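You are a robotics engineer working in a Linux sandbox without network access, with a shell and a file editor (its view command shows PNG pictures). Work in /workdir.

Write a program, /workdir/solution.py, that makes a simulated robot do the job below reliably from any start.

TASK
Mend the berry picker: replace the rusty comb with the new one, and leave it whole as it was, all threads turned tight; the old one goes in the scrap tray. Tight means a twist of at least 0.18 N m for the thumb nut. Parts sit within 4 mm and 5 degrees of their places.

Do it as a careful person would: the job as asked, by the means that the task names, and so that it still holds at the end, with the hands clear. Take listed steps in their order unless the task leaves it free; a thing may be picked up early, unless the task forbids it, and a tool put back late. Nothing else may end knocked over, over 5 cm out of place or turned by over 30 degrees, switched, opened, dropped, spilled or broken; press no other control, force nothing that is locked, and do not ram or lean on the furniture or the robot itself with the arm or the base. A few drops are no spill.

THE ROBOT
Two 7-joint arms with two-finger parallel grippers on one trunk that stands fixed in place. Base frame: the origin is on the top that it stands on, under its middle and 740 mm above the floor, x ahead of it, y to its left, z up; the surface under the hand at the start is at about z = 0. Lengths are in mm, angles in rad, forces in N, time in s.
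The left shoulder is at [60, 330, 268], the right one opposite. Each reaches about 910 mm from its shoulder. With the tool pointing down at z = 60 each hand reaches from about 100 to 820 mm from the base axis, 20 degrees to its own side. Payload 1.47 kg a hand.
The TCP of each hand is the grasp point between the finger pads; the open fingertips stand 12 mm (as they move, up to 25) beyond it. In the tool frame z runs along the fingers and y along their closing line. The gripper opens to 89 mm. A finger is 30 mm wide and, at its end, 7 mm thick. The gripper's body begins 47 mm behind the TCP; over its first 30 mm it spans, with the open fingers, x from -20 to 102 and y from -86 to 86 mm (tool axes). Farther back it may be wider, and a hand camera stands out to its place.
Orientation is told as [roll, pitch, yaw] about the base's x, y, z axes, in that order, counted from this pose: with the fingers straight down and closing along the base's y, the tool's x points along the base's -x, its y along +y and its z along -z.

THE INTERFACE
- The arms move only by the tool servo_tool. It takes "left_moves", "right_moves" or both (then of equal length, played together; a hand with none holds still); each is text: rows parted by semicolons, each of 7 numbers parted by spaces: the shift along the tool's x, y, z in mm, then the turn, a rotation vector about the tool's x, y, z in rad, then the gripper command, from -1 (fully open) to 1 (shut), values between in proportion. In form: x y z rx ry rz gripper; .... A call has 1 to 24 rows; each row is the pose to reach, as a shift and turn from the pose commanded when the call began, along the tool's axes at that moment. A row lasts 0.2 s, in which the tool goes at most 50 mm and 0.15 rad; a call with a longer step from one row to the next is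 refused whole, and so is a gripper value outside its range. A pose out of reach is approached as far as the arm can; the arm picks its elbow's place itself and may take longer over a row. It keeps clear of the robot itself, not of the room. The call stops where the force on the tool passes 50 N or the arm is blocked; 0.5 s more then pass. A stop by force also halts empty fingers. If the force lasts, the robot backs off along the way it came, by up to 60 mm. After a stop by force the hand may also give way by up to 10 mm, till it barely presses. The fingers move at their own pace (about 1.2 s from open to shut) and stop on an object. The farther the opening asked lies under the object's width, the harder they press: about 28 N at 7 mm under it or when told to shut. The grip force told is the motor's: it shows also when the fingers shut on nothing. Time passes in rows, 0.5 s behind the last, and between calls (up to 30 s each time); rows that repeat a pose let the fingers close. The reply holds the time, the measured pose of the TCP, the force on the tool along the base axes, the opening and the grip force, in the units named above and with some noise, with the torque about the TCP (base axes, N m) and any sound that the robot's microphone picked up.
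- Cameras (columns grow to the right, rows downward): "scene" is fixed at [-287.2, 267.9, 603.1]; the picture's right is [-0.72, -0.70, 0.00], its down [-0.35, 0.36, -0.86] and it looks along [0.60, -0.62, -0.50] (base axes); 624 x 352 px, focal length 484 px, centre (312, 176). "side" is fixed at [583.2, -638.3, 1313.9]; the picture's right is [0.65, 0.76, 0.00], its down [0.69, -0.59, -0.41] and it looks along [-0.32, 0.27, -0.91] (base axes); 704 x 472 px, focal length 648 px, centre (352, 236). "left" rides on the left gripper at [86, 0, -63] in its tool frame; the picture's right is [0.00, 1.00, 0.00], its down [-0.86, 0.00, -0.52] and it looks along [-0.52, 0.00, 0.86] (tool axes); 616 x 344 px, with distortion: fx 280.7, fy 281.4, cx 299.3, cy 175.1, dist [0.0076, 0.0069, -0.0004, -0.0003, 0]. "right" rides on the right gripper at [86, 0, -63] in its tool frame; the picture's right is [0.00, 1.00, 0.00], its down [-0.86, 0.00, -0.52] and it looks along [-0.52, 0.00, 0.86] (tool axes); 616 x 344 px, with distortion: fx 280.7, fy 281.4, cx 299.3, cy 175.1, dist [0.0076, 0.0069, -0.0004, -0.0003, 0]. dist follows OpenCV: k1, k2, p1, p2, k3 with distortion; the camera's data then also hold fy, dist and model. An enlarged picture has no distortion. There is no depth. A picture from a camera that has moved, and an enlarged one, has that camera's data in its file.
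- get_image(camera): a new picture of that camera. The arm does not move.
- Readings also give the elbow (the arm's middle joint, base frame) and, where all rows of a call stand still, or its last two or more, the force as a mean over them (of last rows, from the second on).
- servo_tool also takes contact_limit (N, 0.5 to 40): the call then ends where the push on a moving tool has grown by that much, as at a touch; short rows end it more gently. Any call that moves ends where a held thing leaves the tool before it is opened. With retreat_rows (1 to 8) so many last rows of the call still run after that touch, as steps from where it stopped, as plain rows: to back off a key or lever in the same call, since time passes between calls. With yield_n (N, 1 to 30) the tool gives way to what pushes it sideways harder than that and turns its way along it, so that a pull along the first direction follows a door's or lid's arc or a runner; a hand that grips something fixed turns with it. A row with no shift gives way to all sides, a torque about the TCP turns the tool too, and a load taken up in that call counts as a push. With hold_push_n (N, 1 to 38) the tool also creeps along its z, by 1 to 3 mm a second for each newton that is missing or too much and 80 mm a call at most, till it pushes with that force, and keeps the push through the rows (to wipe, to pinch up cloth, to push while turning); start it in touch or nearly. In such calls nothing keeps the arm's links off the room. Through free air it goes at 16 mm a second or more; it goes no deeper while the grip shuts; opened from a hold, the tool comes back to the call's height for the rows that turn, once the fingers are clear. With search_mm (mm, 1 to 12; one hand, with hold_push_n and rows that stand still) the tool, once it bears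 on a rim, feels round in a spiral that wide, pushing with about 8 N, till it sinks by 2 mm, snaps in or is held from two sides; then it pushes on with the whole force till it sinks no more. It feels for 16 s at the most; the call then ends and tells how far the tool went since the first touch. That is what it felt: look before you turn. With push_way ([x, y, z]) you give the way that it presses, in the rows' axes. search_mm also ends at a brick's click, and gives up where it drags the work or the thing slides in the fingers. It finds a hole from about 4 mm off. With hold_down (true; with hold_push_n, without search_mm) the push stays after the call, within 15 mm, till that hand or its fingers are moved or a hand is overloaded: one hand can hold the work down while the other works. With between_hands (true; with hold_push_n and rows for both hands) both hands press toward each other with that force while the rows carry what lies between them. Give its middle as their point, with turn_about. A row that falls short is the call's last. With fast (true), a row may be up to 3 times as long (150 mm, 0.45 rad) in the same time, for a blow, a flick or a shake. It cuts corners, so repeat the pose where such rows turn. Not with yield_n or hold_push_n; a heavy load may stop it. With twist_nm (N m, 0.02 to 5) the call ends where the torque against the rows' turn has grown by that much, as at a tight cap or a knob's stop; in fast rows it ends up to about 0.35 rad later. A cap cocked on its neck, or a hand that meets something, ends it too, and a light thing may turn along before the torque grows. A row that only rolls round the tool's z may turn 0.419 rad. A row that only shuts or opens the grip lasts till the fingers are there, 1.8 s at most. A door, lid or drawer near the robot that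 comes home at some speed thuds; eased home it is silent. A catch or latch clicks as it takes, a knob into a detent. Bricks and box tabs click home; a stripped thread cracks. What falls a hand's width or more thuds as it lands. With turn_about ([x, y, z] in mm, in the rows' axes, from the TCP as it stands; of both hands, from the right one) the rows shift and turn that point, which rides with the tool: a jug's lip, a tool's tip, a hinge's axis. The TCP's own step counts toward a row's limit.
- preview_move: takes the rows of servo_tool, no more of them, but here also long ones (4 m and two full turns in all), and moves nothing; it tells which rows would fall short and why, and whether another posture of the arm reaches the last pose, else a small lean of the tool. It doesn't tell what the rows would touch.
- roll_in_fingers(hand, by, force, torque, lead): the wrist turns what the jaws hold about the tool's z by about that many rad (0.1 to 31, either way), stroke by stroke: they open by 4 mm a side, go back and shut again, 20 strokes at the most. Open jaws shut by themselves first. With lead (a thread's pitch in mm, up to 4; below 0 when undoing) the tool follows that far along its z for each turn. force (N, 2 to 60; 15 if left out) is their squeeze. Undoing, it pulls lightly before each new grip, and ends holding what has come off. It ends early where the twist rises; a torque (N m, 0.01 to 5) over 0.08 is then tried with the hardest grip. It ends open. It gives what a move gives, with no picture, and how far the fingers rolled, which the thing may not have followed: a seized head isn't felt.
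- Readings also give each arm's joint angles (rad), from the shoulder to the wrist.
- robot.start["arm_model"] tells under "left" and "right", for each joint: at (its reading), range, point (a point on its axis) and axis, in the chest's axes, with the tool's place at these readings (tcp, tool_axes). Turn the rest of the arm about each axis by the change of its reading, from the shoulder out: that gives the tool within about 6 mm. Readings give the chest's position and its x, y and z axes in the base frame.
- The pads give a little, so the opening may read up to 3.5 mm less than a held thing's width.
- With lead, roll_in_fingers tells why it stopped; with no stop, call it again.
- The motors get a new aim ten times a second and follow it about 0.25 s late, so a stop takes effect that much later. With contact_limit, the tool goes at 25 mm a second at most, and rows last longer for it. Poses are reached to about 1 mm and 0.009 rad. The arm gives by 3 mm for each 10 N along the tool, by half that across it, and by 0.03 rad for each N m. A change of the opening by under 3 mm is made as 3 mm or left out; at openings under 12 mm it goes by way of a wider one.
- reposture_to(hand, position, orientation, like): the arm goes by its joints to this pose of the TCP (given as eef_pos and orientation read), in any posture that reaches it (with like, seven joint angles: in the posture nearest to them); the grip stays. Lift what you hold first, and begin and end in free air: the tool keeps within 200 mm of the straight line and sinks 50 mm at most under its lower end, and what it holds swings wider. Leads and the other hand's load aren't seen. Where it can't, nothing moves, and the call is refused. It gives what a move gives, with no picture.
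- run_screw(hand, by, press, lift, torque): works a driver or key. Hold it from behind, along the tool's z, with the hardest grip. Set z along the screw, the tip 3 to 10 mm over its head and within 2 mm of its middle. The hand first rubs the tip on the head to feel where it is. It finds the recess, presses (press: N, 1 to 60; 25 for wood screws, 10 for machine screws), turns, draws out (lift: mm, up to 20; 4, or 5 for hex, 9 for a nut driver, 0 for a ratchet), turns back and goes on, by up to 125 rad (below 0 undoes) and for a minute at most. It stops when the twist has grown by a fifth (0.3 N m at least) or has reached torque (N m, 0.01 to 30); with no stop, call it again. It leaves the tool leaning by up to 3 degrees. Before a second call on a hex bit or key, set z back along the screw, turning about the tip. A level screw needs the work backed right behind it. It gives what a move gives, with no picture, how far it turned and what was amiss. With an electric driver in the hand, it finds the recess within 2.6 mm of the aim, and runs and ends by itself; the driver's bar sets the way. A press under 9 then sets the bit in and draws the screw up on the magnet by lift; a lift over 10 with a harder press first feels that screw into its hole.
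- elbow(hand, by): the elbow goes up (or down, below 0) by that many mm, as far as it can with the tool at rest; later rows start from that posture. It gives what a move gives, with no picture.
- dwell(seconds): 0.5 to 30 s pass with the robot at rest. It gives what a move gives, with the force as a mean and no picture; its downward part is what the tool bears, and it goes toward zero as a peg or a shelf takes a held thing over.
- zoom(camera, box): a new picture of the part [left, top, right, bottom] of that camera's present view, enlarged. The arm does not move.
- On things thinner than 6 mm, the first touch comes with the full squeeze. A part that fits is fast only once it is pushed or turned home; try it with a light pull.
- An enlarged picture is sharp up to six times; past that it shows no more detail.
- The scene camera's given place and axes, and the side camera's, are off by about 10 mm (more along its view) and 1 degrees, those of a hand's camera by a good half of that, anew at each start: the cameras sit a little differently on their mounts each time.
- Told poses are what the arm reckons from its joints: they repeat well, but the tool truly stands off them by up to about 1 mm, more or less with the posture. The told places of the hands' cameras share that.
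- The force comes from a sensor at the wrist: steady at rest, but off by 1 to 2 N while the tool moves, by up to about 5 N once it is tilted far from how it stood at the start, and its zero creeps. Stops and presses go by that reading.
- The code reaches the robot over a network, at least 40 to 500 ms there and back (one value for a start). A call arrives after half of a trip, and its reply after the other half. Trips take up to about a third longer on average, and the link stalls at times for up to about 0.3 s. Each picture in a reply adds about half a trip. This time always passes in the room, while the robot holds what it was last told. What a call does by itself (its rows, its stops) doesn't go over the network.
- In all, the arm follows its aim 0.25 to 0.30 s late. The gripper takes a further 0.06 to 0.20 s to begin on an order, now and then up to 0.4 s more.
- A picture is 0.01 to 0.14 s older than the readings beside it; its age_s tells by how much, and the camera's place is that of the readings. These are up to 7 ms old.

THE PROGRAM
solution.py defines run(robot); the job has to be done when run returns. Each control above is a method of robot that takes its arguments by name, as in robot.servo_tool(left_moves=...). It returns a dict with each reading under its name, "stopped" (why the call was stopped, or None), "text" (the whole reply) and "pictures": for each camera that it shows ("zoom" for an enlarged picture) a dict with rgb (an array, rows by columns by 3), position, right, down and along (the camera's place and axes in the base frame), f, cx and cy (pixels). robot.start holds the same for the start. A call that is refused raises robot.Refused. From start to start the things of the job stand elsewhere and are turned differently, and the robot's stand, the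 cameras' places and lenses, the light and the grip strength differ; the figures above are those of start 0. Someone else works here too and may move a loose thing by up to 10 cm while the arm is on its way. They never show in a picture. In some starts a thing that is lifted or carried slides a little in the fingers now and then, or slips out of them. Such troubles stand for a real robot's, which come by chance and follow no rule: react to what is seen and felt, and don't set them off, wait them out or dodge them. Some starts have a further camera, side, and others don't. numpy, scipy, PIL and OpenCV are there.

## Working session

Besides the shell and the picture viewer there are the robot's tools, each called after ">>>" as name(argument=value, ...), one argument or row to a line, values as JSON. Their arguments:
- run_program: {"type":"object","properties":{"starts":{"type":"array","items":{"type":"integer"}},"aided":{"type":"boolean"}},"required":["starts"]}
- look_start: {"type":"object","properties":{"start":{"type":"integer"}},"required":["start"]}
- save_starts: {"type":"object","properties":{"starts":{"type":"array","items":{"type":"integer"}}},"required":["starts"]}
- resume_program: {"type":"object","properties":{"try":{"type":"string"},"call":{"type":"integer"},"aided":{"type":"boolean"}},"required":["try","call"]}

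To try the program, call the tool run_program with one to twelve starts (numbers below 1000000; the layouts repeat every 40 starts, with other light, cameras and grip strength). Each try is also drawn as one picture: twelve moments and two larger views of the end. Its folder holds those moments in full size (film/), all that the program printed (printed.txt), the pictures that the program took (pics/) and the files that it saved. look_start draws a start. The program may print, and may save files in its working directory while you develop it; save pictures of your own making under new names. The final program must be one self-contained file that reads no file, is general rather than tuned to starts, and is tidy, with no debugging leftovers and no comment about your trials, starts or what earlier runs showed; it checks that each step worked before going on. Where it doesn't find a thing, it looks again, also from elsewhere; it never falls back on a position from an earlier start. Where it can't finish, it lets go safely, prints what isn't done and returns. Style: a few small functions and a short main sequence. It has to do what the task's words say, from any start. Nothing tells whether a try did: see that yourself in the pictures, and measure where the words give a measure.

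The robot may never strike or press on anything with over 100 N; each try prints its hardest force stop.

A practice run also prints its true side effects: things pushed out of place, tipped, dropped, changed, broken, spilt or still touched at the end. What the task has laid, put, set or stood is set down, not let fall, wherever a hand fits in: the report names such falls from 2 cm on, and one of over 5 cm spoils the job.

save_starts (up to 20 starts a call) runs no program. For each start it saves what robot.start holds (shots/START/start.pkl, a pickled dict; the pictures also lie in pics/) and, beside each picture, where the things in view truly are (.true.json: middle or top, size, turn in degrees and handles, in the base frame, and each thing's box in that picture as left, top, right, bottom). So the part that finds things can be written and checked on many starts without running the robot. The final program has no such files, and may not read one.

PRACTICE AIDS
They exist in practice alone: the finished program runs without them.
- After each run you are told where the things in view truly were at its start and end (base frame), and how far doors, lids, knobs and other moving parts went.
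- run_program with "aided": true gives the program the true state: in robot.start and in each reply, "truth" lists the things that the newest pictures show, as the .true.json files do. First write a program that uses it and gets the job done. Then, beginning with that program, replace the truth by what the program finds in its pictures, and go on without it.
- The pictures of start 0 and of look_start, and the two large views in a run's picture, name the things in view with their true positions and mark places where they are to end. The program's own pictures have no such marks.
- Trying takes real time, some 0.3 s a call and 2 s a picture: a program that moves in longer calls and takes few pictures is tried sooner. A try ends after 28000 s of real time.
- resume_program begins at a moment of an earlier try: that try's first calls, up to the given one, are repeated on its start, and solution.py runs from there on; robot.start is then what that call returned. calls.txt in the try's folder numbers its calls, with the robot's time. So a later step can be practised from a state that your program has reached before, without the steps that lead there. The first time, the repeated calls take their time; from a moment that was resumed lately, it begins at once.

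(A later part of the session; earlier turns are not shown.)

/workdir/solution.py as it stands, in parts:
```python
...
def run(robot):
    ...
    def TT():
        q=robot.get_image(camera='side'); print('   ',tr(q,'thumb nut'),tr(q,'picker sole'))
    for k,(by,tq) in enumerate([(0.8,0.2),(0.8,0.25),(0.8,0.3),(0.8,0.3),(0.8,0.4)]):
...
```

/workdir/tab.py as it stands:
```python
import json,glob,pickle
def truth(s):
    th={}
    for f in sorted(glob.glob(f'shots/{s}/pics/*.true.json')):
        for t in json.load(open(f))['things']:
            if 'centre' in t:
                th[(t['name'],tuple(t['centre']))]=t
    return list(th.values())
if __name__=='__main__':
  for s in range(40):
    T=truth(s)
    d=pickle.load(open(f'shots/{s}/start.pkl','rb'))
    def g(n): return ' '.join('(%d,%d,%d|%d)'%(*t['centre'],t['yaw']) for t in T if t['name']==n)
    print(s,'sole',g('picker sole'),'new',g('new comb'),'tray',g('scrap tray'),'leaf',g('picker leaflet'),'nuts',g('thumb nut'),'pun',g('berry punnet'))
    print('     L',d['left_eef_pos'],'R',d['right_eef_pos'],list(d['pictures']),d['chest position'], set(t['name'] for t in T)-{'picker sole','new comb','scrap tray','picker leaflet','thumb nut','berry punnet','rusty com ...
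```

View /tmp/m.png

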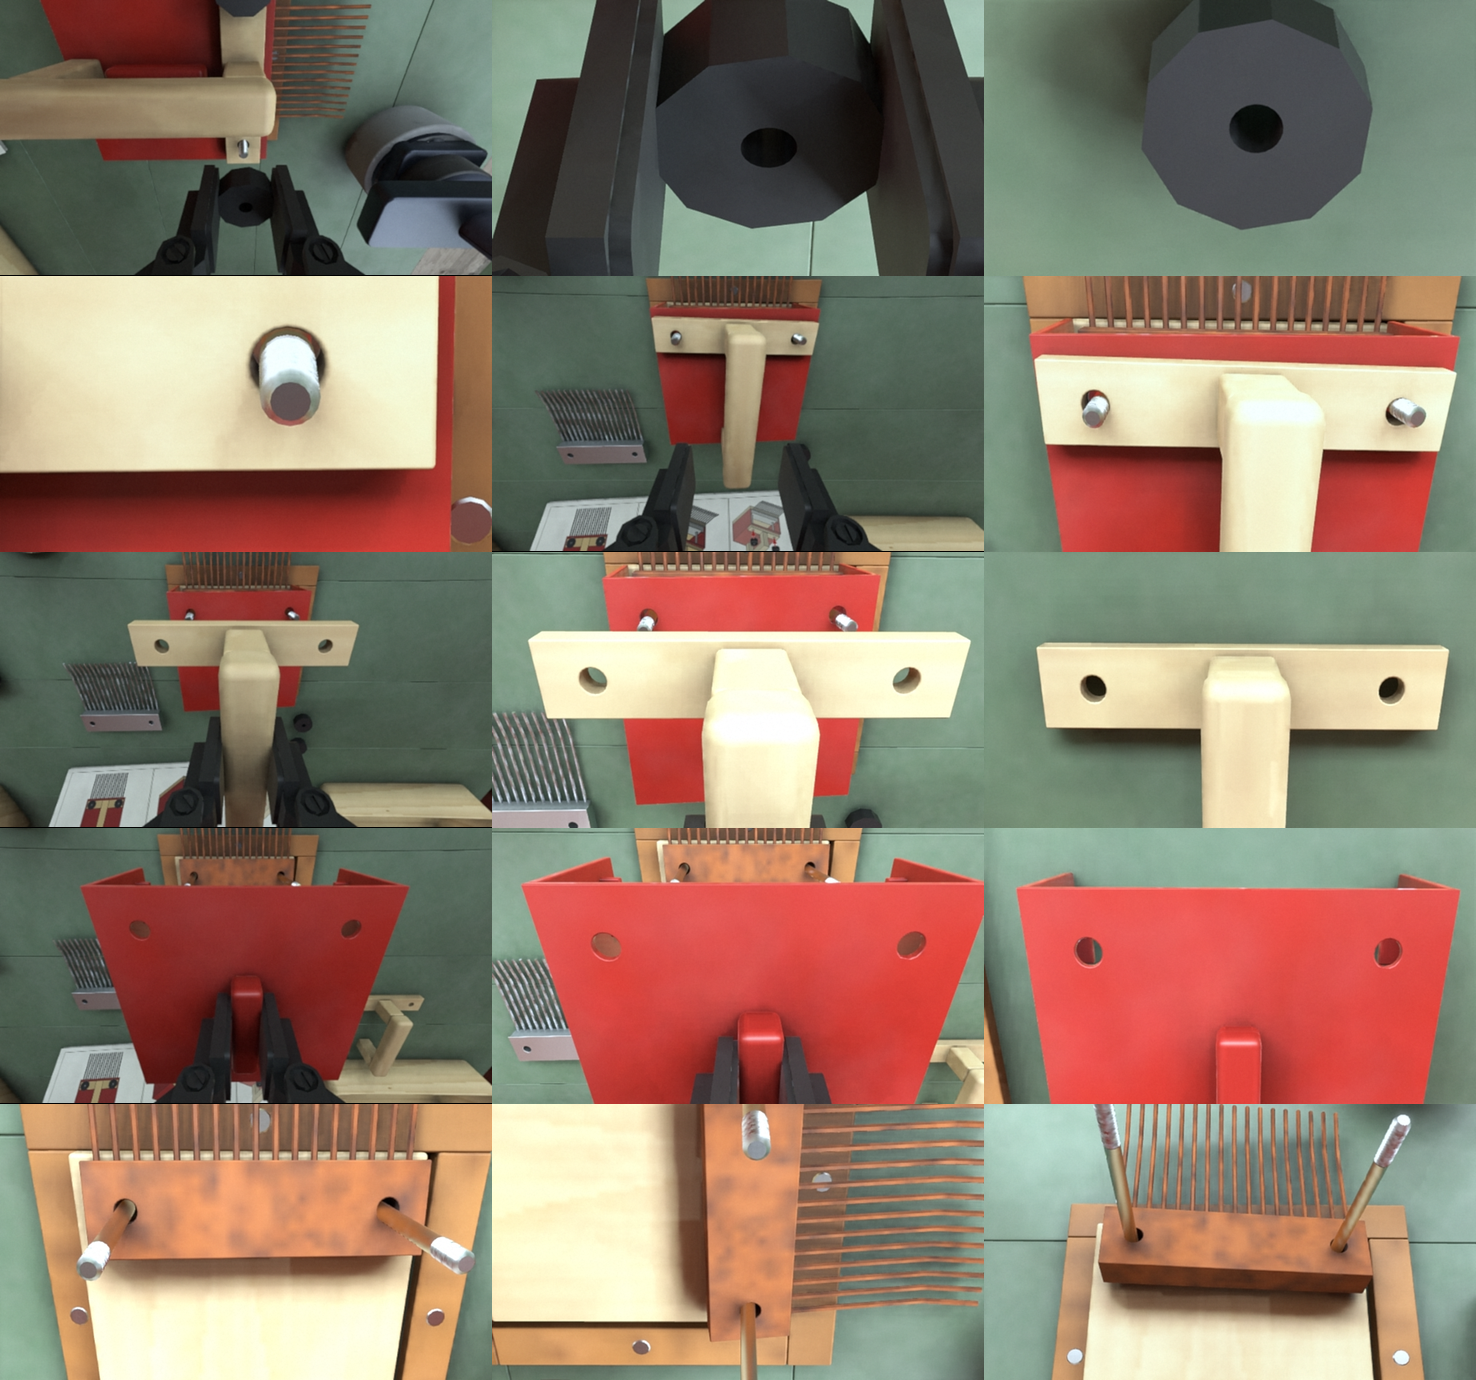

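View /tmp/m2.png

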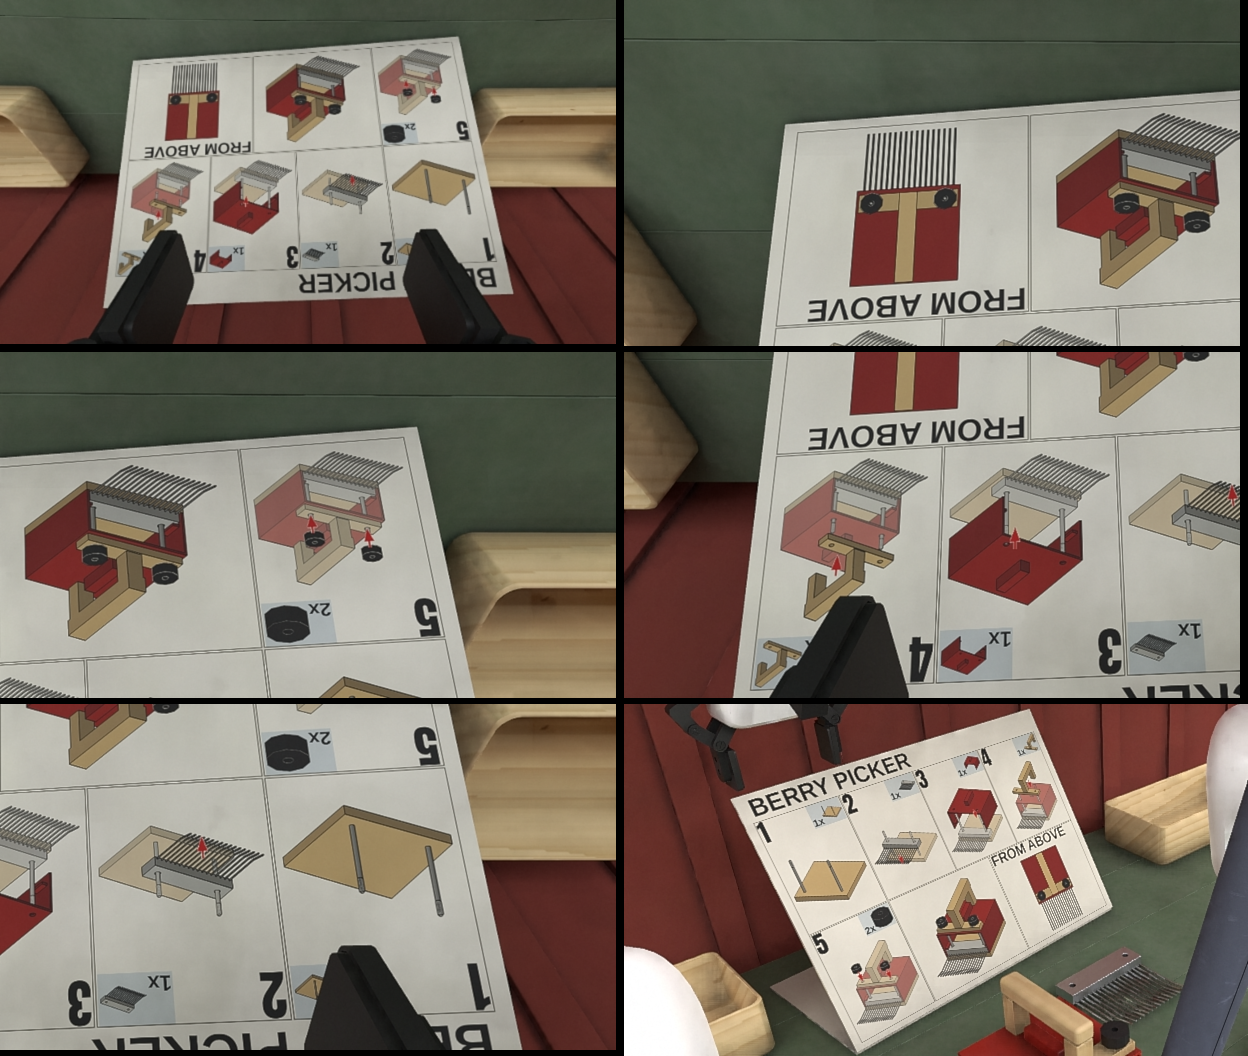

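```bash
cd /workdir && ls -l --time-style=full-iso runs/010_start22 runs/010_start8 runs/010_start8/pics | head -40; tail -3 runs/010_start22/calls.txt runs/010_start8/calls.txt | cut -c1-200; nproc; free -g; python3 - <<'E'
from tab import truth
import numpy as np
for s in range(40):
    T=truth(s)
    c=[t for t in T if t['name']=='new comb'][0]
    y=np.radians(c['yaw']); tine=np.array([np.sin(y),-np.cos(y)])  # yaw -90 -> tines to -x
    bar=np.array(c['centre'][:2])-42.5*tine
    A=bar[1]<-150
    d=bar-np.array([60,-330]) if A else bar
    ang=np.degrees(np.arccos(tine@d/np.linalg.norm(d)))
    print(s,'A' if A else 'B',bar.round(),'r',round(np.linalg.norm(d)),'tine-vs-radial',round(ang),'rL',round(np.linalg.norm(bar-[60,330])),'rR',round(np.linalg.norm(bar-[60,-330])),'tine dir',round(np.degrees(np.arctan2(tine[1],tine[0]))))
E
```

```text
runs/010_start22:
total 1096
-rw-r--r-- 1 agent agent     301 1970-01-01 00:00:00.000000000 +0000 calls.txt
drwxr-xr-x 2 agent agent    4096 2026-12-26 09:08:33.494049853 +0000 film
-rw-r--r-- 1 agent agent 1093815 1970-01-01 00:00:00.000000000 +0000 film.png
drwxr-xr-x 2 agent agent    4096 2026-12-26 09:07:59.414739062 +0000 pics
-rw-r--r-- 1 agent agent    2083 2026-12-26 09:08:24.571878856 +0000 printed.txt
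-rw-r--r-- 1 agent agent    5828 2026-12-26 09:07:58.823597140 +0000 solution.py

runs/010_start8:
total 1208
-rw-r--r-- 1 agent agent     305 1970-01-01 00:00:00.000000000 +0000 calls.txt
drwxr-xr-x 2 agent agent    4096 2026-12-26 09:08:44.862050332 +0000 film
-rw-r--r-- 1 agent agent 1209182 1970-01-01 00:00:00.000000000 +0000 film.png
drwxr-xr-x 2 agent agent    4096 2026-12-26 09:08:05.242054990 +0000 pics
-rw-r--r-- 1 agent agent    1403 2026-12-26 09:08:36.098049963 +0000 printed.txt
-rw-r--r-- 1 agent agent    5828 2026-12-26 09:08:04.640348180 +0000 solution.py

runs/010_start8/pics:
total 1288
-rw-r--r-- 1 agent agent    273 1970-01-01 00:00:00.000000000 +0000 000_left.json
-rw-r--r-- 1 agent agent 261960 1970-01-01 00:00:00.000000000 +0000 000_left.png
-rw-r--r-- 1 agent agent    271 1970-01-01 00:00:00.000000000 +0000 000_right.json
-rw-r--r-- 1 agent agent 261853 1970-01-01 00:00:00.000000000 +0000 000_right.png
-rw-r--r-- 1 agent agent    197 1970-01-01 00:00:00.000000000 +0000 000_scene.json
-rw-r--r-- 1 agent agent 332040 1970-01-01 00:00:00.000000000 +0000 000_scene.png
-rw-r--r-- 1 agent agent    194 1970-01-01 00:00:00.000000000 +0000 000_side.json
-rw-r--r-- 1 agent agent 439795 1970-01-01 00:00:00.000000000 +0000 000_side.png
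2
               total        used        free      shared  buff/cache   available
Mem:               3           0           3           0           0           3
Swap:              0           0           0
0 A [ 349. -286.] r 293 tine-vs-radial 172 rL 681 rR 293 tine dir -179
1 B [188. 107.] r 216 tine-vs-radial 129 rL 257 rR 455 tine dir -99
2 A [ 276. -315.] r 217 tine-vs-radial 23 rL 681 rR 217 tine dir 27
3 B [172.  71.] r 186 tine-vs-radial 23 rL 282 rR 416 tine dir -1
4 B [270.  81.] r 282 tine-vs-radial 154 rL 325 rR 462 tine dir 171
5 B [255.  15.] r 256 tine-vs-radial 108 rL 370 rR 397 tine dir 111
6 B [431. 107.] r 444 tine-vs-radial 175 rL 433 rR 573 tine dir -171
7 B [199.  37.] r 202 tine-vs-radial 39 rL 324 rR 393 tine dir 50
8 A [ 208. -305.] r 150 tine-vs-radial 66 rL 652 rR 150 tine dir 76
9 B [122.  99.] r 157 tine-vs-radial 130 rL 239 rR 434 tine dir -91
10 B [180. 137.] r 227 tine-vs-radial 129 rL 227 rR 483 tine dir -92
11 B [149.  97.] r 178 tine-vs-radial 84 rL 249 rR 436 tine dir -51
12 B [131.  71.] r 149 tine-vs-radial 13 rL 268 rR 408 tine dir 16
13 B [330. 117.] r 350 tine-vs-radial 142 rL 344 rR 522 tine dir -123
14 A [ 216. -327.] r 156 tine-vs-radial 16 rL 676 rR 156 tine dir 17
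15 A [ 336. -293.] r 278 tine-vs-radial 162 rL 682 rR 278 tine dir 170
16 A [ 238. -270.] r 188 tine-vs-radial 180 rL 626 rR 188 tine dir -161
17 A [ 210. -237.] r 176 tine-vs-radial 142 rL 586 rR 176 tine dir -110
18 A [ 219. -290.] r 164 tine-vs-radial 15 rL 640 rR 164 tine dir 29
19 A [ 214. -242.] r 177 tine-vs-radial 87 rL 593 rR 177 tine dir -57
20 B [197.  50.] r 203 tine-vs-radial 96 rL 311 rR 404 tine dir 110
21 B [ 89. 103.] r 137 tine-vs-radial 66 rL 228 rR 434 tine dir -17
22 B [93. 72.] r 118 tine-vs-radial 33 rL 260 rR 404 tine dir 5
23 B [206.  97.] r 228 tine-vs-radial 164 rL 275 rR 451 tine dir -139
24 A [ 287. -250.] r 241 tine-vs-radial 176 rL 623 rR 241 tine dir -157
25 A [ 213. -335.] r 153 tine-vs-radial 65 rL 682 rR 153 tine dir 63
26 A [ 302. -309.] r 243 tine-vs-radial 137 rL 684 rR 243 tine dir 142
27 A [ 253. -338.] r 193 tine-vs-radial 112 rL 695 rR 193 tine dir 110
28 A [ 335. -307.] r 276 tine-vs-radial 136 rL 694 rR 276 tine dir -131
29 B [232.  63.] r 241 tine-vs-radial 140 rL 318 rR 429 tine dir -125
30 A [ 355. -224.] r 313 tine-vs-radial 115 rL 627 rR 313 tine dir -95
31 A [ 259. -342.] r 200 tine-vs-radial 120 rL 701 rR 200 tine dir 117
32 A [ 277. -303.] r 219 tine-vs-radial 152 rL 669 rR 219 tine dir -145
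33 A [ 246. -350.] r 187 tine-vs-radial 59 rL 705 rR 187 tine dir 53
34 A [ 184. -273.] r 136 tine-vs-radial 64 rL 616 rR 136 tine dir -39
35 B [139.  58.] r 151 tine-vs-radial 14 rL 283 rR 396 tine dir 9
36 A [ 287. -261.] r 237 tine-vs-radial 152 rL 633 rR 237 tine dir -135
37 A [ 258. -222.] r 226 tine-vs-radial 137 rL 586 rR 226 tine dir -108
38 A [ 222. -308.] r 163 tine-vs-radial 80 rL 659 rR 163 tine dir 88
39 A [ 268. -271.] r 216 tine-vs-radial 176 rL 636 rR 216 tine dir -160tail: option used in invalid context -- 3
```

```bash
cd /workdir && cat runs/013_start8/printed.txt | cut -c1-260 | head -70; cat runs/004_start0/pics/*.json | head -30; python3 -c "
import pickle
p=pickle.load(open('runs/009_start0/comb_on.pkl','rb')); print({k:v for k,v in p.items() if k!='rgb'})
p=pickle.load(open('runs/009_start0/zcomb_on.pkl','rb')); print({k:v for k,v in p.items() if k!='rgb'})
d=pickle.load(open('shots/0/start.pkl','rb')); print(d['arm_model']); print(d.keys())"
```

```text
park [ 315.49560036 -837.35074933  353.14413176] [-0.12864763 -0.1288376   1.06941402]
[316.0, -837.1, 352.9] [-0.127, -0.129, 1.066] F[0.2, -0.3, 0.2] T[0.04, 0.02, 0.01] w88.8 g0.0 q[1.473, -0.37, -2.491, 1.3, -0.045, 1.501, 1.031] | time_s: 7.6
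ik [ 0.8  -0.29  0.    1.9  -0.    1.53 -0.77] 9.598101679289719e-14
[329.7, 50.0, 379.4] [-0.002, 0.0, 1.573] F[0.0, -0.2, 0.0] T[0.04, 0.01, 0.0] w88.8 g0.1 q[0.787, -0.288, 0.014, 1.904, 0.003, 1.525, -0.77] | time_s: 11.9
[300.3, -149.4, 301.9] [0.0, 0.0, 1.571] F[0.1, 0.0, -0.1] T[-0.01, 0.03, 0.0] w50.1 g0.0 q[0.918, 0.201, 0.215, 1.587, -0.044, 1.358, -0.435] | time_s: 14.6 | left joints allow a turn about the tool's z of: [2.618, -3.491]
208 -305    -0.8 ok;   0.0 ('he other arm', '41.0', '');   0.8 ok;   1.6 ("robot's body", '21.0', '');   2.4 ok;   3.1 ok;   3.9 ok;   4.6 ("robot's body", '18.0', '');
184 -273    -0.8 ("robot's body", '5.0', '');   0.0 ('he other arm', '51.0', '');   0.8 ('he other arm', '30.0', '');   1.6 ("robot's body", '23.0', '');   2.4 ("robot's body", '7.0', '');   3.1 ok;   3.9 ok;   4.6 ok;
213 -335    -0.8 ok;   0.0 ('he other arm', '45.0', '');   0.8 ok;   1.6 ("robot's body", '20.0', '');   2.4 ok;   3.1 ok;   3.9 ok;   4.6 ("robot's body", '20.0', '');
246 -350    -0.8 ok;   0.0 ok;   0.8 ok;   1.6 ok;   2.4 ok;   3.1 ok;   3.9 ok;   4.6 ok;
216 -327    -0.8 ok;   0.0 ('he other arm', '38.0', '');   0.8 ok;   1.6 ("robot's body", '17.0', '');   2.4 ok;   3.1 ok;   3.9 ok;   4.6 ("robot's body", '17.0', '');
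259 -342    -0.8 ok;   0.0 ok;   0.8 ok;   1.6 ok;   2.4 ok;   3.1 ok;   3.9 ok;   4.6 ok;
210 -237    -0.8 ok;   0.0 ok;   0.8 ("robot's body", '18.0', '');   1.6 ok;   2.4 ok;   3.1 ok;   3.9 ok;   4.6 ok;
170 -100    -0.8 ok;   0.0 ok;   0.8 ok;   1.6 ok;   2.4 ok;   3.1 ok;   3.9 ok;   4.6 ok;
{"position": [412.9, -14.5, 380.9], "right": [-0.0018, 1.0, 0.0009], "down": [0.8564, 0.0011, 0.5163], "along": [0.5163, 0.0018, -0.8564], "f": 280.7, "cx": 299.3, "cy": 175.1, "fy": 281.4, "dist": [0.0076, 0.0069, -0.0004, -0.0003, 0], "model": "radial", "age_s": 0.038}{"position": [297.2, -475.2, 414.3], "right": [0.0008, 1.0, 0.0014], "down": [0.8567, -0.0013, 0.5158], "along": [0.5158, 0.0008, -0.8567], "f": 280.7, "cx": 299.3, "cy": 175.1, "fy": 281.4, "dist": [0.0076, 0.0069, -0.0004, -0.0003, 0], "model": "radial", "age_s": 0.042}{"position": [-287.2, 267.9, 603.1], "right": [-0.7172, -0.6968, 0.0], "down": [-0.3509, 0.3612, -0.8639], "along": [0.602, -0.6197, -0.5036], "f": 483.6, "cx": 312.0, "cy": 176.0, "age_s": 0.031}{"position": [583.2, -638.3, 1313.9], "right": [0.6472, 0.7623, 0.0], "down": [0.6938, -0.589, -0.4143], "along": [-0.3158, 0.2681, -0.9101], "f": 648.4, "cx": 352.0, "cy": 236.0, "age_s": 0.026}{"position": [-287.2, 267.9, 603.1], "right": [-0.7172, -0.6968, 0.0], "down": [-0.3509, 0.3612, -0.8639], "along": [0.602, -0.6197, -0.5036], "f": 810.5, "cx": 523.0, "cy": 211.2, "age_s": 0.04}{"position": [-287.2, 267.9, 603.1], "right": [-0.7172, -0.6968, 0.0], "down": [-0.3509, 0.3612, -0.8639], "along": [0.602, -0.6197, -0.5036], "f": 1215.8, "cx": 417.6, "cy": -60.3, "age_s": 0.033}{"position": [299.6, -199.3, 369.9], "right": [-0.0008, 1.0, -0.0006], "down": [0.699, 0.0011, 0.7151], "along": [0.7151, 0.0001, -0.699], "f": 280.7, "cx": 299.3, "cy": 175.1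, "fy": 281.4, "dist": [0.0076, 0.0069, -0.0004, -0.0003, 0], "model": "radial", "age_s": 0.047}{"position": [299.7, -199.6, 369.8], "right": [-0.0005, 1.0, -0.0001], "down": [0.6994, 0.0005, 0.7147], "along": [0.7147, 0.0003, -0.6994], "f": 576.1, "cx": 500.2, "cy": 356.7, "age_s": 0.027}{"position": [299.7, -199.5, 369.8], "right": [-0.0006, 1.0, -0.0002], "down": [0.6994, 0.0006, 0.7147], "along": [0.7147, 0.0003, -0.6994], "f": 575.7, "cx": 92.5, "cy": 356.6, "age_s": 0.051}{"position": [299.7, -199.6, 369.8], "right": [-0.0005, 1.0, -0.0002], "down": [0.6994, 0.0006, 0.7148], "along": [0.7148, 0.0002, -0.6994], "f": 573.8, "cx": 499.5, "cy": 132.6, "age_s": 0.044}{"position": [299.7, -199.6, 369.8], "right": [-0.0006, 1.0, -0.0002], "down": [0.6994, 0.0007, 0.7147], "along": [0.7147, 0.0002, -0.6994], "f": 573.8, "cx": 93.3, "cy": 132.6, "age_s": 0.051}{"position": [169.5, -100.6, 357.2], "right": [-0.001, 1.0, -0.0001], "down": [0.999, 0.0009, 0.0437], "along": [0.0437, -0.0, -0.999], "f": 280.7, "cx": 299.3, "cy": 175.1, "fy": 281.4, "dist": [0.0076, 0.0069, -0.0004, -0.0003, 0], "model": "radial", "age_s": 0.028}{"position": [169.5, -100.8, 357.2], "right": [-0.0005, 1.0, 0.0006], "down": [0.999, 0.0004, 0.0438], "along": [0.0438, 0.0006, -0.999], "f": 325.8, "cx": 307.0, "cy": 167.5, "age_s": 0.025}{"position": [139.5, -100.1, 312.6], "right": [0.0001, 1.0, 0.0025], "down": [0.9568, -0.0008, 0.2909], "along": [0.2909, 0.0024, -0.9568], "f": 280.7, "cx": 299.3, "cy": 175.1, "fy": 281.4, "dist": [0.0076, 0.0069, -0.0004, -0.0003, 0], "model": "radial", "age_s": 0.047}{"position": [139.6, -100.1, 312.7], "right": [0.0001, 1.0, 0.0025], "down": [0.9568, -0.0008, 0.2907], "along": [0.2907, 0.0025, -0.9568], "f": 325.8, "cx": 307.0, "cy": 167.5, "age_s": 0.044}{"position":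 [214.8, -185.7, 264.0], "right": [-1.0, 0.0037, 0.0028], "down": [0.0047, 0.8559, 0.5172], "along": [-0.0006, 0.5172, -0.8559], "f": 280.7, "cx": 299.3, "cy": 175.1, "fy": 281.4, "dist": [0.0076, 0.0069, -0.0004, -0.0003, 0], "model": "radial", "age_s": 0.042}{"position": [214.7, -185.6, 264.1], "right": [-1.0, 0.0042, 0.0026], "down": [0.005, 0.8559, 0.517], "along": [-0.0001, 0.517, -0.856], "f": 325.8, "cx": 307.0, "cy": 167.5, "age_s": 0.029}{"position": [215.2, -303.8, 184.8], "right": [-1.0, 0.001, 0.0], "down": [0.0006, 0.5874, 0.8093], "along": [0.0008, 0.8093, -0.5874], "f": 280.7, "cx": 299.3, "cy": 175.1, "fy": 281.4, "dist": [0.0076, 0.0069, -0.0004, -0.0003, 0], "model": "radial", "age_s": 0.056}{"position": [215.2, -303.7, 185.1], "right": [-1.0, 0.0007, 0.0002], "down": [0.0007, 0.5885, 0.8085], "along": [0.0004, 0.8085, -0.5885], "f": 325.8, "cx": 307.0, "cy": 167.5, "age_s": 0.053}{'position': array([129.1, -99.2, 232.7]), 'right': array([-0.0013,  1.    , -0.0045]), 'down': array([0.8576, 0.0034, 0.5142]), 'along': array([ 0.5142, -0.0031, -0.8576]), 'f': 280.7, 'cx': 299.3, 'cy': 175.1, 'fy': 281.4, 'dist': array([ 0.0076,  0.0069, -0.0004, -0.0003,  0.    ]), 'model': 'radial', 'age_s': 0.043}
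{'position': array([129.1, -99.2, 232.7]), 'right': array([-0.0012,  1.    , -0.0045]), 'down': array([0.8576, 0.0033, 0.5142]), 'along': array([ 0.5142, -0.0032, -0.8576]), 'f': 695.6, 'cx': 309.7, 'cy': 393.8, 'age_s': 0.027}
{'left': {'at': [0.37245, 0.30229, 0.36425, 1.41703, -0.10699, 1.44234, -2.40506], 'range': [[-3.05433, 3.05433], [-2.02458, 2.05949], [-3.05433, 3.05433], [-0.05236, 3.15905], [-3.05433, 3.05433], [-1.65806, 3.10669], [-3.05433, 3.05433]], 'point': [[60.0, 330.0, 0.0], [60.0, 330.0, 0.0], [141.2, 298.3, 279.8], [178.1, 263.8, 265.1], [442.8, 35.4, 297.5], [442.8, 35.4, 297.5], [499.1, -15.5, 200.4]], 'axis': [[0.0, 0.0, -1.0], [0.3639, 0.9314, 0.0], [-0.2773, 0.1083, -0.9547], [0.6569, 0.7465, -0.1061], [-0.7354, 0.6653, 0.1287], [0.6709, 0.7416, -0.0001], [0.0006, -0.0003, 1.0]], 'slides': [False, False, False, False, False, False, False], 'tcp': [499.0, -15.5, 50.6], 'tool_axes': [[-1.0, -0.0011, 0.0006], [-0.0011, 1.0, 0.0003], [-0.0006, 0.0003, -1.0]]}, 'right': {'at': [-1.05243, -0.48014, 0.47735, 2.08514, 0.21485, 1.49295, 2.50333], 'range': [[-3.05433, 3.05433], [-2.02458, 2.05949], [-3.05433, 3.05433], [-0.05236, 3.15905], [-3.05433, 3.05433], [-1.65806, 3.10669], [-3.05433, 3.05433]], 'point': [[60.0, -330.0, 0.0], [60.0, -330.0, 0.0], [-7.1, -212.4, 259.9], [34.4, -236.4, 281.4], [323.0, -430.5, 329.8], [323.0, -430.5, 329.8], [383.9, -475.8, 232.7]], 'axis': [[0.0, 0.0, 1.0], [0.8686, 0.4955, 0.0], [-0.2289, 0.4012, 0.8869], [0.5695, 0.7941, -0.2122], [0.7999, -0.5949, -0.0792], [0.5968, 0.8024, 0.0003], [-0.0009, 0.001, -1.0]], 'slides': [False, False, False, False, False, False, False], 'tcp': [383.8, -475.6, 82.9], 'tool_axes': [[-1.0, 0.0013, 0.0009], [0.0013, 1.0, 0.001], [-0.0009, 0.001, -1.0]]}}
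dict_keys(['stopped', 'text', 'time_s', 'left_eef_pos', 'left_orientation', 'left_force', 'left_ft_torque', 'left_width', 'left_finger_force', 'left_joint angles', 'left_elbow', 'right_eef_pos', 'right_orientation', 'right_force', 'right_ft_torque', 'right_width', 'right_finger_force', 'right_joint angles', 'right_elbow', 'chest position', 'chest axes', 'pictures', 'arm_model'])
```

```bash
cd /workdir && python3 - <<'E'
import pickle,numpy as np
D=[pickle.load(open(f'shots/{s}/start.pkl','rb')) for s in range(40)]
for h in ('left','right'):
    a=np.array([[d['pictures'][h]['f'],d['pictures'][h]['cx'],d['pictures'][h]['cy'],*d['pictures'][h].get('dist',[0]*5),*d['pictures'][h]['rgb'].shape[:2]] for d in D])
    print(a.min(0),a.max(0),set(d['pictures'][h].get('model') for d in D))
E
cat > dev/vis0.py <<'E'
import numpy as np, cv2, pickle
from scipy.spatial.transform import Rotation
class View:
    def __init__(s,pic,fix=np.zeros(6)):
        axes=np.column_stack([pic[k] for k in ('right','down','along')])
        s.axes=axes@Rotation.from_rotvec(fix[3:]).as_matrix(); s.at=pic['position']+axes@fix[:3]; s.pic=pic
    def pixels(s,pts):
        c=(pts-s.at)@s.axes; p=s.pic
        xy=c[...,:2]/np.maximum(c[...,2:],1e-3)
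        return xy*[p['f'],p.get('fy',p['f'])]+[p['cx'],p['cy']]
    def plan(s,c,half,step):
        t=np.arange(-half,half+step/2,step); X,Y=np.meshgrid(t,t)
        pts=np.dstack([X,Y,0*X])+c; uv=(s.pixels(pts)-.5).astype(np.float32)
        return cv2.remap(s.pic['rgb'].astype(np.float32),uv,None,cv2.INTER_CUBIC,borderMode=cv2.BORDER_REPLICATE),pts
    def back(s,u,v,z):
        p=s.pic; d=s.axes@[(u-p['cx'])/p['f'],(v-p['cy'])/p['f'],1]; return s.at+d*(z-s.at[2])/d[2]
def ringmap(img,r):
    img=cv2.GaussianBlur(img,(0,0),1.2)
    g=cv2.Sobel(img,cv2.CV_32F,1,0)+1j*cv2.Sobel(img,cv2.CV_32F,0,1)
    t=(g*g).sum(2); m=np.sqrt(abs(t))+1e-6
    F=t/m/(cv2.dilate(m,np.ones((7,7)))+2*np.median(m))
    k=np.arange(-int(r)-4,int(r)+5); z=k[None]+1j*k[:,None]
    w=np.exp(-.5*((abs(z)-r)/1.)**2); K=w/w.sum()*np.exp(2j*np.angle(z))
    return cv2.filter2D(F.real,-1,K.real)+cv2.filter2D(F.imag,-1,K.imag)
if __name__=='__main__':
    R='runs/009_start0/'
    T=[('znut_inhand',[(345,185)],None,3.3),('znut_table',[(340,160)],17,3.3),('zstud1',[(362,158)],97,2),('zhandle_on',[(140,170),(535,175)],97,2),('zcomb_on',[(112,208),(578,195)],97,2),('zcomb_on2',[(330,57)],97,2),('zcomb_on3',[(520,22)],97,2),
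      ('zhandle_inhand',[(127,160),(518,160)],-125,3.75),('zhandle_table',[(137,170),(510,172)],10,3.75),('zhood_inhand',[(143,147),(525,147)],-90,4),('zhood_table',[(130,155),(505,155)],62,4)]
    tiles=[]
    for n,uvs,z,r in T:
        V=View(pickle.load(open(R+n+'.pkl','rb')))
        if z is None: z=-79
        if z<0: z=V.at[2]+z
        out=[]
        for u,v in uvs:
            img,pts=V.plan(V.back(u,v,z),14,.125)
            res=[]
            for rr in r*np.arange(.85,1.16,.025):
                S=ringmap(img,rr/.125); i=np.unravel_index(S.argmax(),S.shape); res.append((S.max(),rr,i,S))
            sc,rr,i,S=max(res,key=lambda a:a[0]); S2=S.copy(); cv2.circle(S2,(int(i[1]),int(i[0])),5,0,-1)
            print(n,'score %.2f second %.2f r %.2f'%(sc,S2.max(),rr),pts[i].round(2)); out.append(pts[i])
            im=img.clip(0,255).astype(np.uint8).copy(); cv2.circle(im,(int(i[1]),int(i[0])),int(rr/.125+.5),(0,255,255),1); tiles.append(im)
        if len(out)==2: print('   sep',np.linalg.norm(out[0]-out[1]))
    while len(tiles)%6: tiles.append(0*tiles[0])
    cv2.imwrite('/tmp/m.png',np.vstack([np.hstack(tiles[i:i+6]) for i in range(0,len(tiles),6)])[...,::-1])
E
python3 dev/vis0.py
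```

```text
[ 2.807e+02  2.993e+02  1.751e+02  7.600e-03  6.900e-03 -4.000e-04
 -3.000e-04  0.000e+00  3.440e+02  6.160e+02] [ 2.807e+02  2.993e+02  1.751e+02  7.600e-03  6.900e-03 -4.000e-04
 -3.000e-04  0.000e+00  3.440e+02  6.160e+02] {'radial'}
[ 2.807e+02  2.993e+02  1.751e+02  7.600e-03  6.900e-03 -4.000e-04
 -3.000e-04  0.000e+00  3.440e+02  6.160e+02] [ 2.807e+02  2.993e+02  1.751e+02  7.600e-03  6.900e-03 -4.000e-04
 -3.000e-04  0.000e+00  3.440e+02  6.160e+02] {'radial'}
znut_inhand score 0.71 second 0.24 r 3.47 [165.9  -51.18 133.3 ]
znut_table score 0.74 second 0.26 r 3.22 [347.24  -1.81  17.  ]
zstud1 score 0.60 second 0.37 r 1.95 [165.92 -49.82  97.  ]
zhandle_on score 0.51 second 0.39 r 2.00 [ 168.37 -139.21   97.  ]
zhandle_on score 0.53 second 0.43 r 2.05 [168.21 -46.67  97.  ]
   sep 92.54412452776315
zcomb_on score 0.53 second 0.50 r 2.05 [ 168.21 -138.95   97.  ]
zcomb_on score 0.46 second 0.40 r 1.85 [166.45 -46.37  97.  ]
   sep 92.59273647088882
zcomb_on2 score 0.42 second 0.36 r 2.15 [ 165.95 -140.77   97.  ]
zcomb_on3 score 0.71 second 0.29 r 2.00 [165.21 -45.86  97.  ]
zhandle_inhand score 0.80 second 0.40 r 4.22 [ 167.18 -143.95  167.6 ]
zhandle_inhand score 0.80 second 0.37 r 4.12 [166.67 -49.19 167.6 ]
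   sep 94.76772610408574
zhandle_table score 0.82 second 0.43 r 3.94 [359.62  87.97  10.  ]
zhandle_table score 0.82 second 0.44 r 3.94 [359.7  178.71  10.  ]
   sep 90.7313518021098
zhood_inhand score 0.74 second 0.56 r 4.30 [ 163.39 -138.47  193.  ]
zhood_inhand score 0.75 second 0.47 r 4.10 [163.26 -48.97 193.  ]
   sep 89.50636617109926
zhood_table score 0.75 second 0.54 r 3.90 [190.73  47.45  62.  ]
zhood_table score 0.69 second 0.45 r 4.20 [191.15 137.51  62.  ]
   sep 90.06915686530381
```

View /tmp/m.png

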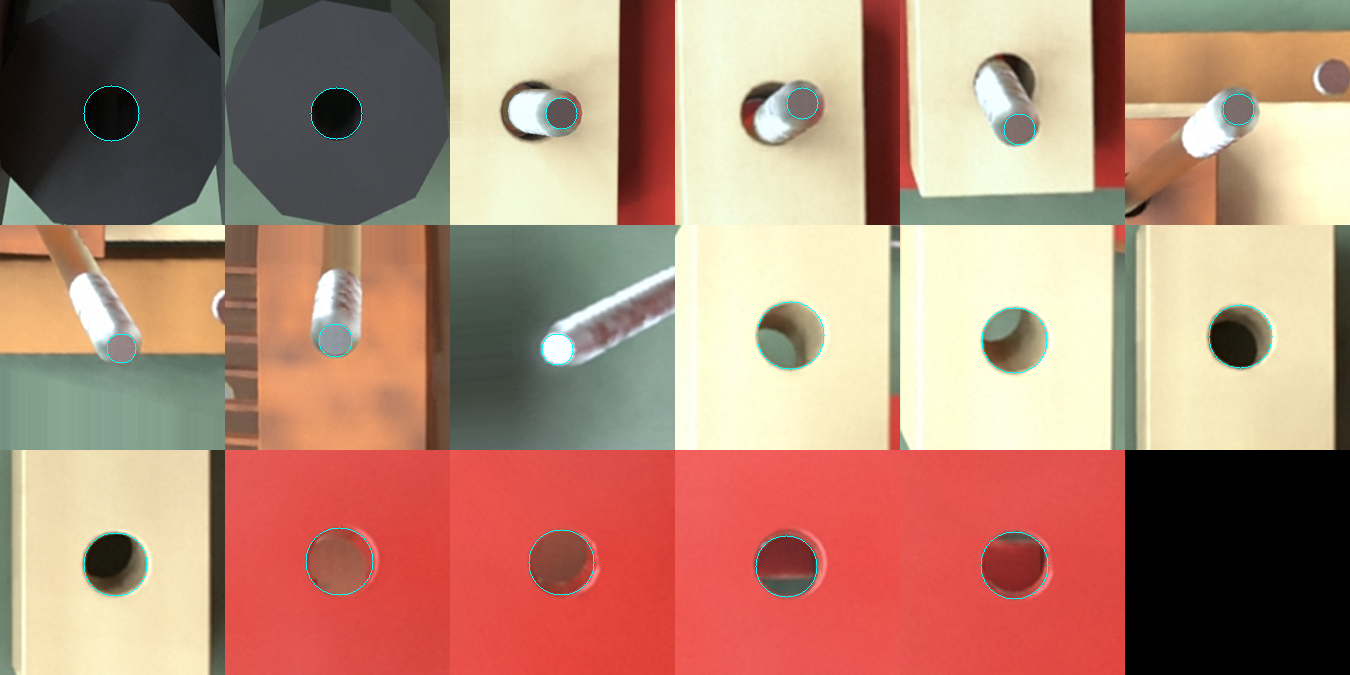

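```bash
cd /workdir && cat > dev/collect.py <<'E'
import numpy as np, pickle
from scipy.spatial.transform import Rotation
TAU=2*np.pi
DOWN = Rotation.from_matrix(np.diag([-1.0, 1.0, -1.0]))
class Trouble(Exception): pass
def wrap(a): return (a+np.pi)%TAU-np.pi
def ahead(yaw): return np.array([np.cos(yaw),np.sin(yaw)])
def attitude(yaw,pitch=0.0): return Rotation.from_euler('xyz',[0,pitch,yaw])*DOWN
def text(rows): return '; '.join(' '.join('%.4f'%v for v in row) for row in rows)
class Arm:
    def __init__(self,robot,hand):
        self.robot,self.hand=robot,hand
        self.side=1 if hand=='left' else -1
        self.shoulder=np.array(robot.start['arm_model'][hand]['point'][0][:2])
        self.grip=-1.0; self.reply=robot.start; self.sync()
    def read(self,name): return np.array(self.reply[f'{self.hand}_{name}'],float)
    def sync(self):
        self.pos=self.read('eef_pos'); self.rot=Rotation.from_euler('xyz',self.read('orientation'))*DOWN
    def rest(self):
        self.reply=self.robot.dwell(seconds=0.5)
    def polar(self,pos,rot):
        d=pos[:2]-self.shoulder; az=np.arctan2(d[1],d[0]); roll,pitch,yaw=(rot*DOWN).as_euler('xyz')
        return np.array([np.hypot(*d),az,pos[2],(yaw-az)%TAU,pitch])
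    def path(self,pos,rot,step):
        a,b=self.polar(self.pos,self.rot),self.polar(pos,rot); d=b-a
        n=int(max(np.linalg.norm([d[0],d[1]*max(a[0],b[0]),d[2]])/step,np.hypot(d[1]+d[3],d[4])/0.13))+1
        return [(np.r_[self.shoulder+r*ahead(az),z],attitude(az+w,p)) for r,az,z,w,p in np.linspace(a,b,n+1)[1:]]
    def rows(self,poses):
        back=self.rot.inv()
        return text([*back.apply(p-self.pos),*(back*r).as_rotvec(),self.grip] for p,r in poses)
    def go(self,pos,yaw,pitch=0,step=45):
        poses=self.path(np.array(pos,float),attitude(yaw,pitch),step)
        for i in range(0,len(poses),24):
            part=poses[i:i+24]
            self.reply=self.robot.servo_tool(**{self.hand+'_moves':self.rows(part)})
            self.pos,self.rot=part[-1]
            e=self.read('eef_pos')-self.pos
            if self.reply['stopped'] or np.linalg.norm(e)>4:
                print('SHORT',pos,yaw,e,self.reply['text']); self.rest(); self.sync(); return
    def shift(self,pos):
        n=int(np.linalg.norm(pos-self.pos)/45)+1
        poses=[(p,self.rot) for p in np.linspace(self.pos,pos,n+1)[1:]]
        self.reply=self.robot.servo_tool(**{self.hand+'_moves':self.rows(poses)}); self.sync()
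    def swing(self,pos,yaw,like,pitch=0):
        self.reply=self.robot.reposture_to(hand=self.hand,position=[float(v) for v in pos],orientation=[0,pitch,float(wrap(yaw))],like=like)
        self.pos,self.rot=np.array(pos,float),attitude(yaw,pitch)
        print(self.hand,'swing',self.reply['time_s'],self.read('eef_pos'),self.read('joint angles'))
    def park(self):
        self.shift(np.r_[self.pos[:2],420]); self.shift(np.array([350,600*self.side,420]))
        self.swing([315,837*self.side,420],-1.07*self.side,[1.55,-0.35,-2.6,1.3,0,1.5,1.0])
    def ready(self):
        self.shift(np.r_[self.pos[:2],420])
        self.swing([350,200*self.side,400],np.pi,[0.4,-0.5,0,2.0,0,1.5,0.4])
    def shot(self,name,pts=None,margin=12):
        e0=self.read('eef_pos')-self.pos
        self.rest(); e=self.read('eef_pos')-self.pos
        er=(Rotation.from_euler('xyz',self.read('orientation'))*DOWN*self.rot.inv()).as_rotvec()
        print(name,self.reply['time_s'],'err',e0.round(1),e.round(1),er.round(3),self.read('joint angles').round(2))
        if pts is None:
            r=self.robot.get_image(camera=self.hand); pic=r['pictures'][self.hand]
        else:
            P=self.robot.start['pictures'][self.hand]
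            pts=np.array([np.array(p)+[dx,dy,0] for p in pts for dx in (-margin,margin) for dy in (-margin,margin)])
            c=(self.rot.inv().apply(pts-self.pos)-[86,0,-63])@np.array([[0,1,0],[-.857,0,-.515],[-.515,0,.857]]).T
            uv=c[:,:2]/c[:,2:]*P['f']+[P['cx'],P['cy']]
            box=[int(v) for v in np.clip(np.r_[uv.min(0),uv.max(0)],0,[615,343,615,343])]
            r=self.robot.zoom(camera=self.hand,box=box); pic=r['pictures']['zoom']
        pickle.dump(dict(pic=pic,pos=self.read('eef_pos'),ori=self.read('orientation'),truth=r.get('truth')),open(name+'.pkl','wb'))
        return r
def run(robot):
    main,other=sorted((Arm(robot,'left'),Arm(robot,'right')),key=lambda a:abs(a.pos[1]))
    other.park(); main.ready(); s=main.side; T={}
    for k,y in enumerate((450,150,-150)):
        main.go([330,s*y,380],np.pi,0.3)
        for t in main.shot(f'survey{k}')['truth']:
            if 'centre' in t: T[t['name']]=t
    M=np.array(T['picker sole']['centre'][:2])-[45,0]; nuts=[[M[0],M[1]+d,101] for d in (-46,46)]
    for k,(yaw,z,off) in enumerate([(np.pi,250,0),(np.pi,180,30),(s*np.pi/2,180,20),(s*np.pi/2,260,-10),(0,260,60),(0,175,20)]):
        main.go([*(M+off*ahead(yaw)),z],yaw)
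        main.shot(f'cal{k}',nuts,18)
    main.shot('pick_wide')
    c=T['new comb']; y=np.radians(c['yaw'])+np.pi/2; bar=np.array(c['centre'][:2])+42.5*ahead(y)
    holes=[[*(bar+d*ahead(y+np.pi/2)),14] for d in (-46,46)]
    main.go([*M,200],s*np.pi/2)
    d=bar-main.shoulder; yaw=np.arctan2(d[1],d[0])+np.pi
    main.go([*(bar+30*ahead(yaw)),200],yaw); main.shot('comb_wide'); main.shot('comb_zoom',holes,22)
E
cp dev/collect.py solution.py
```

```text
(no output)
```

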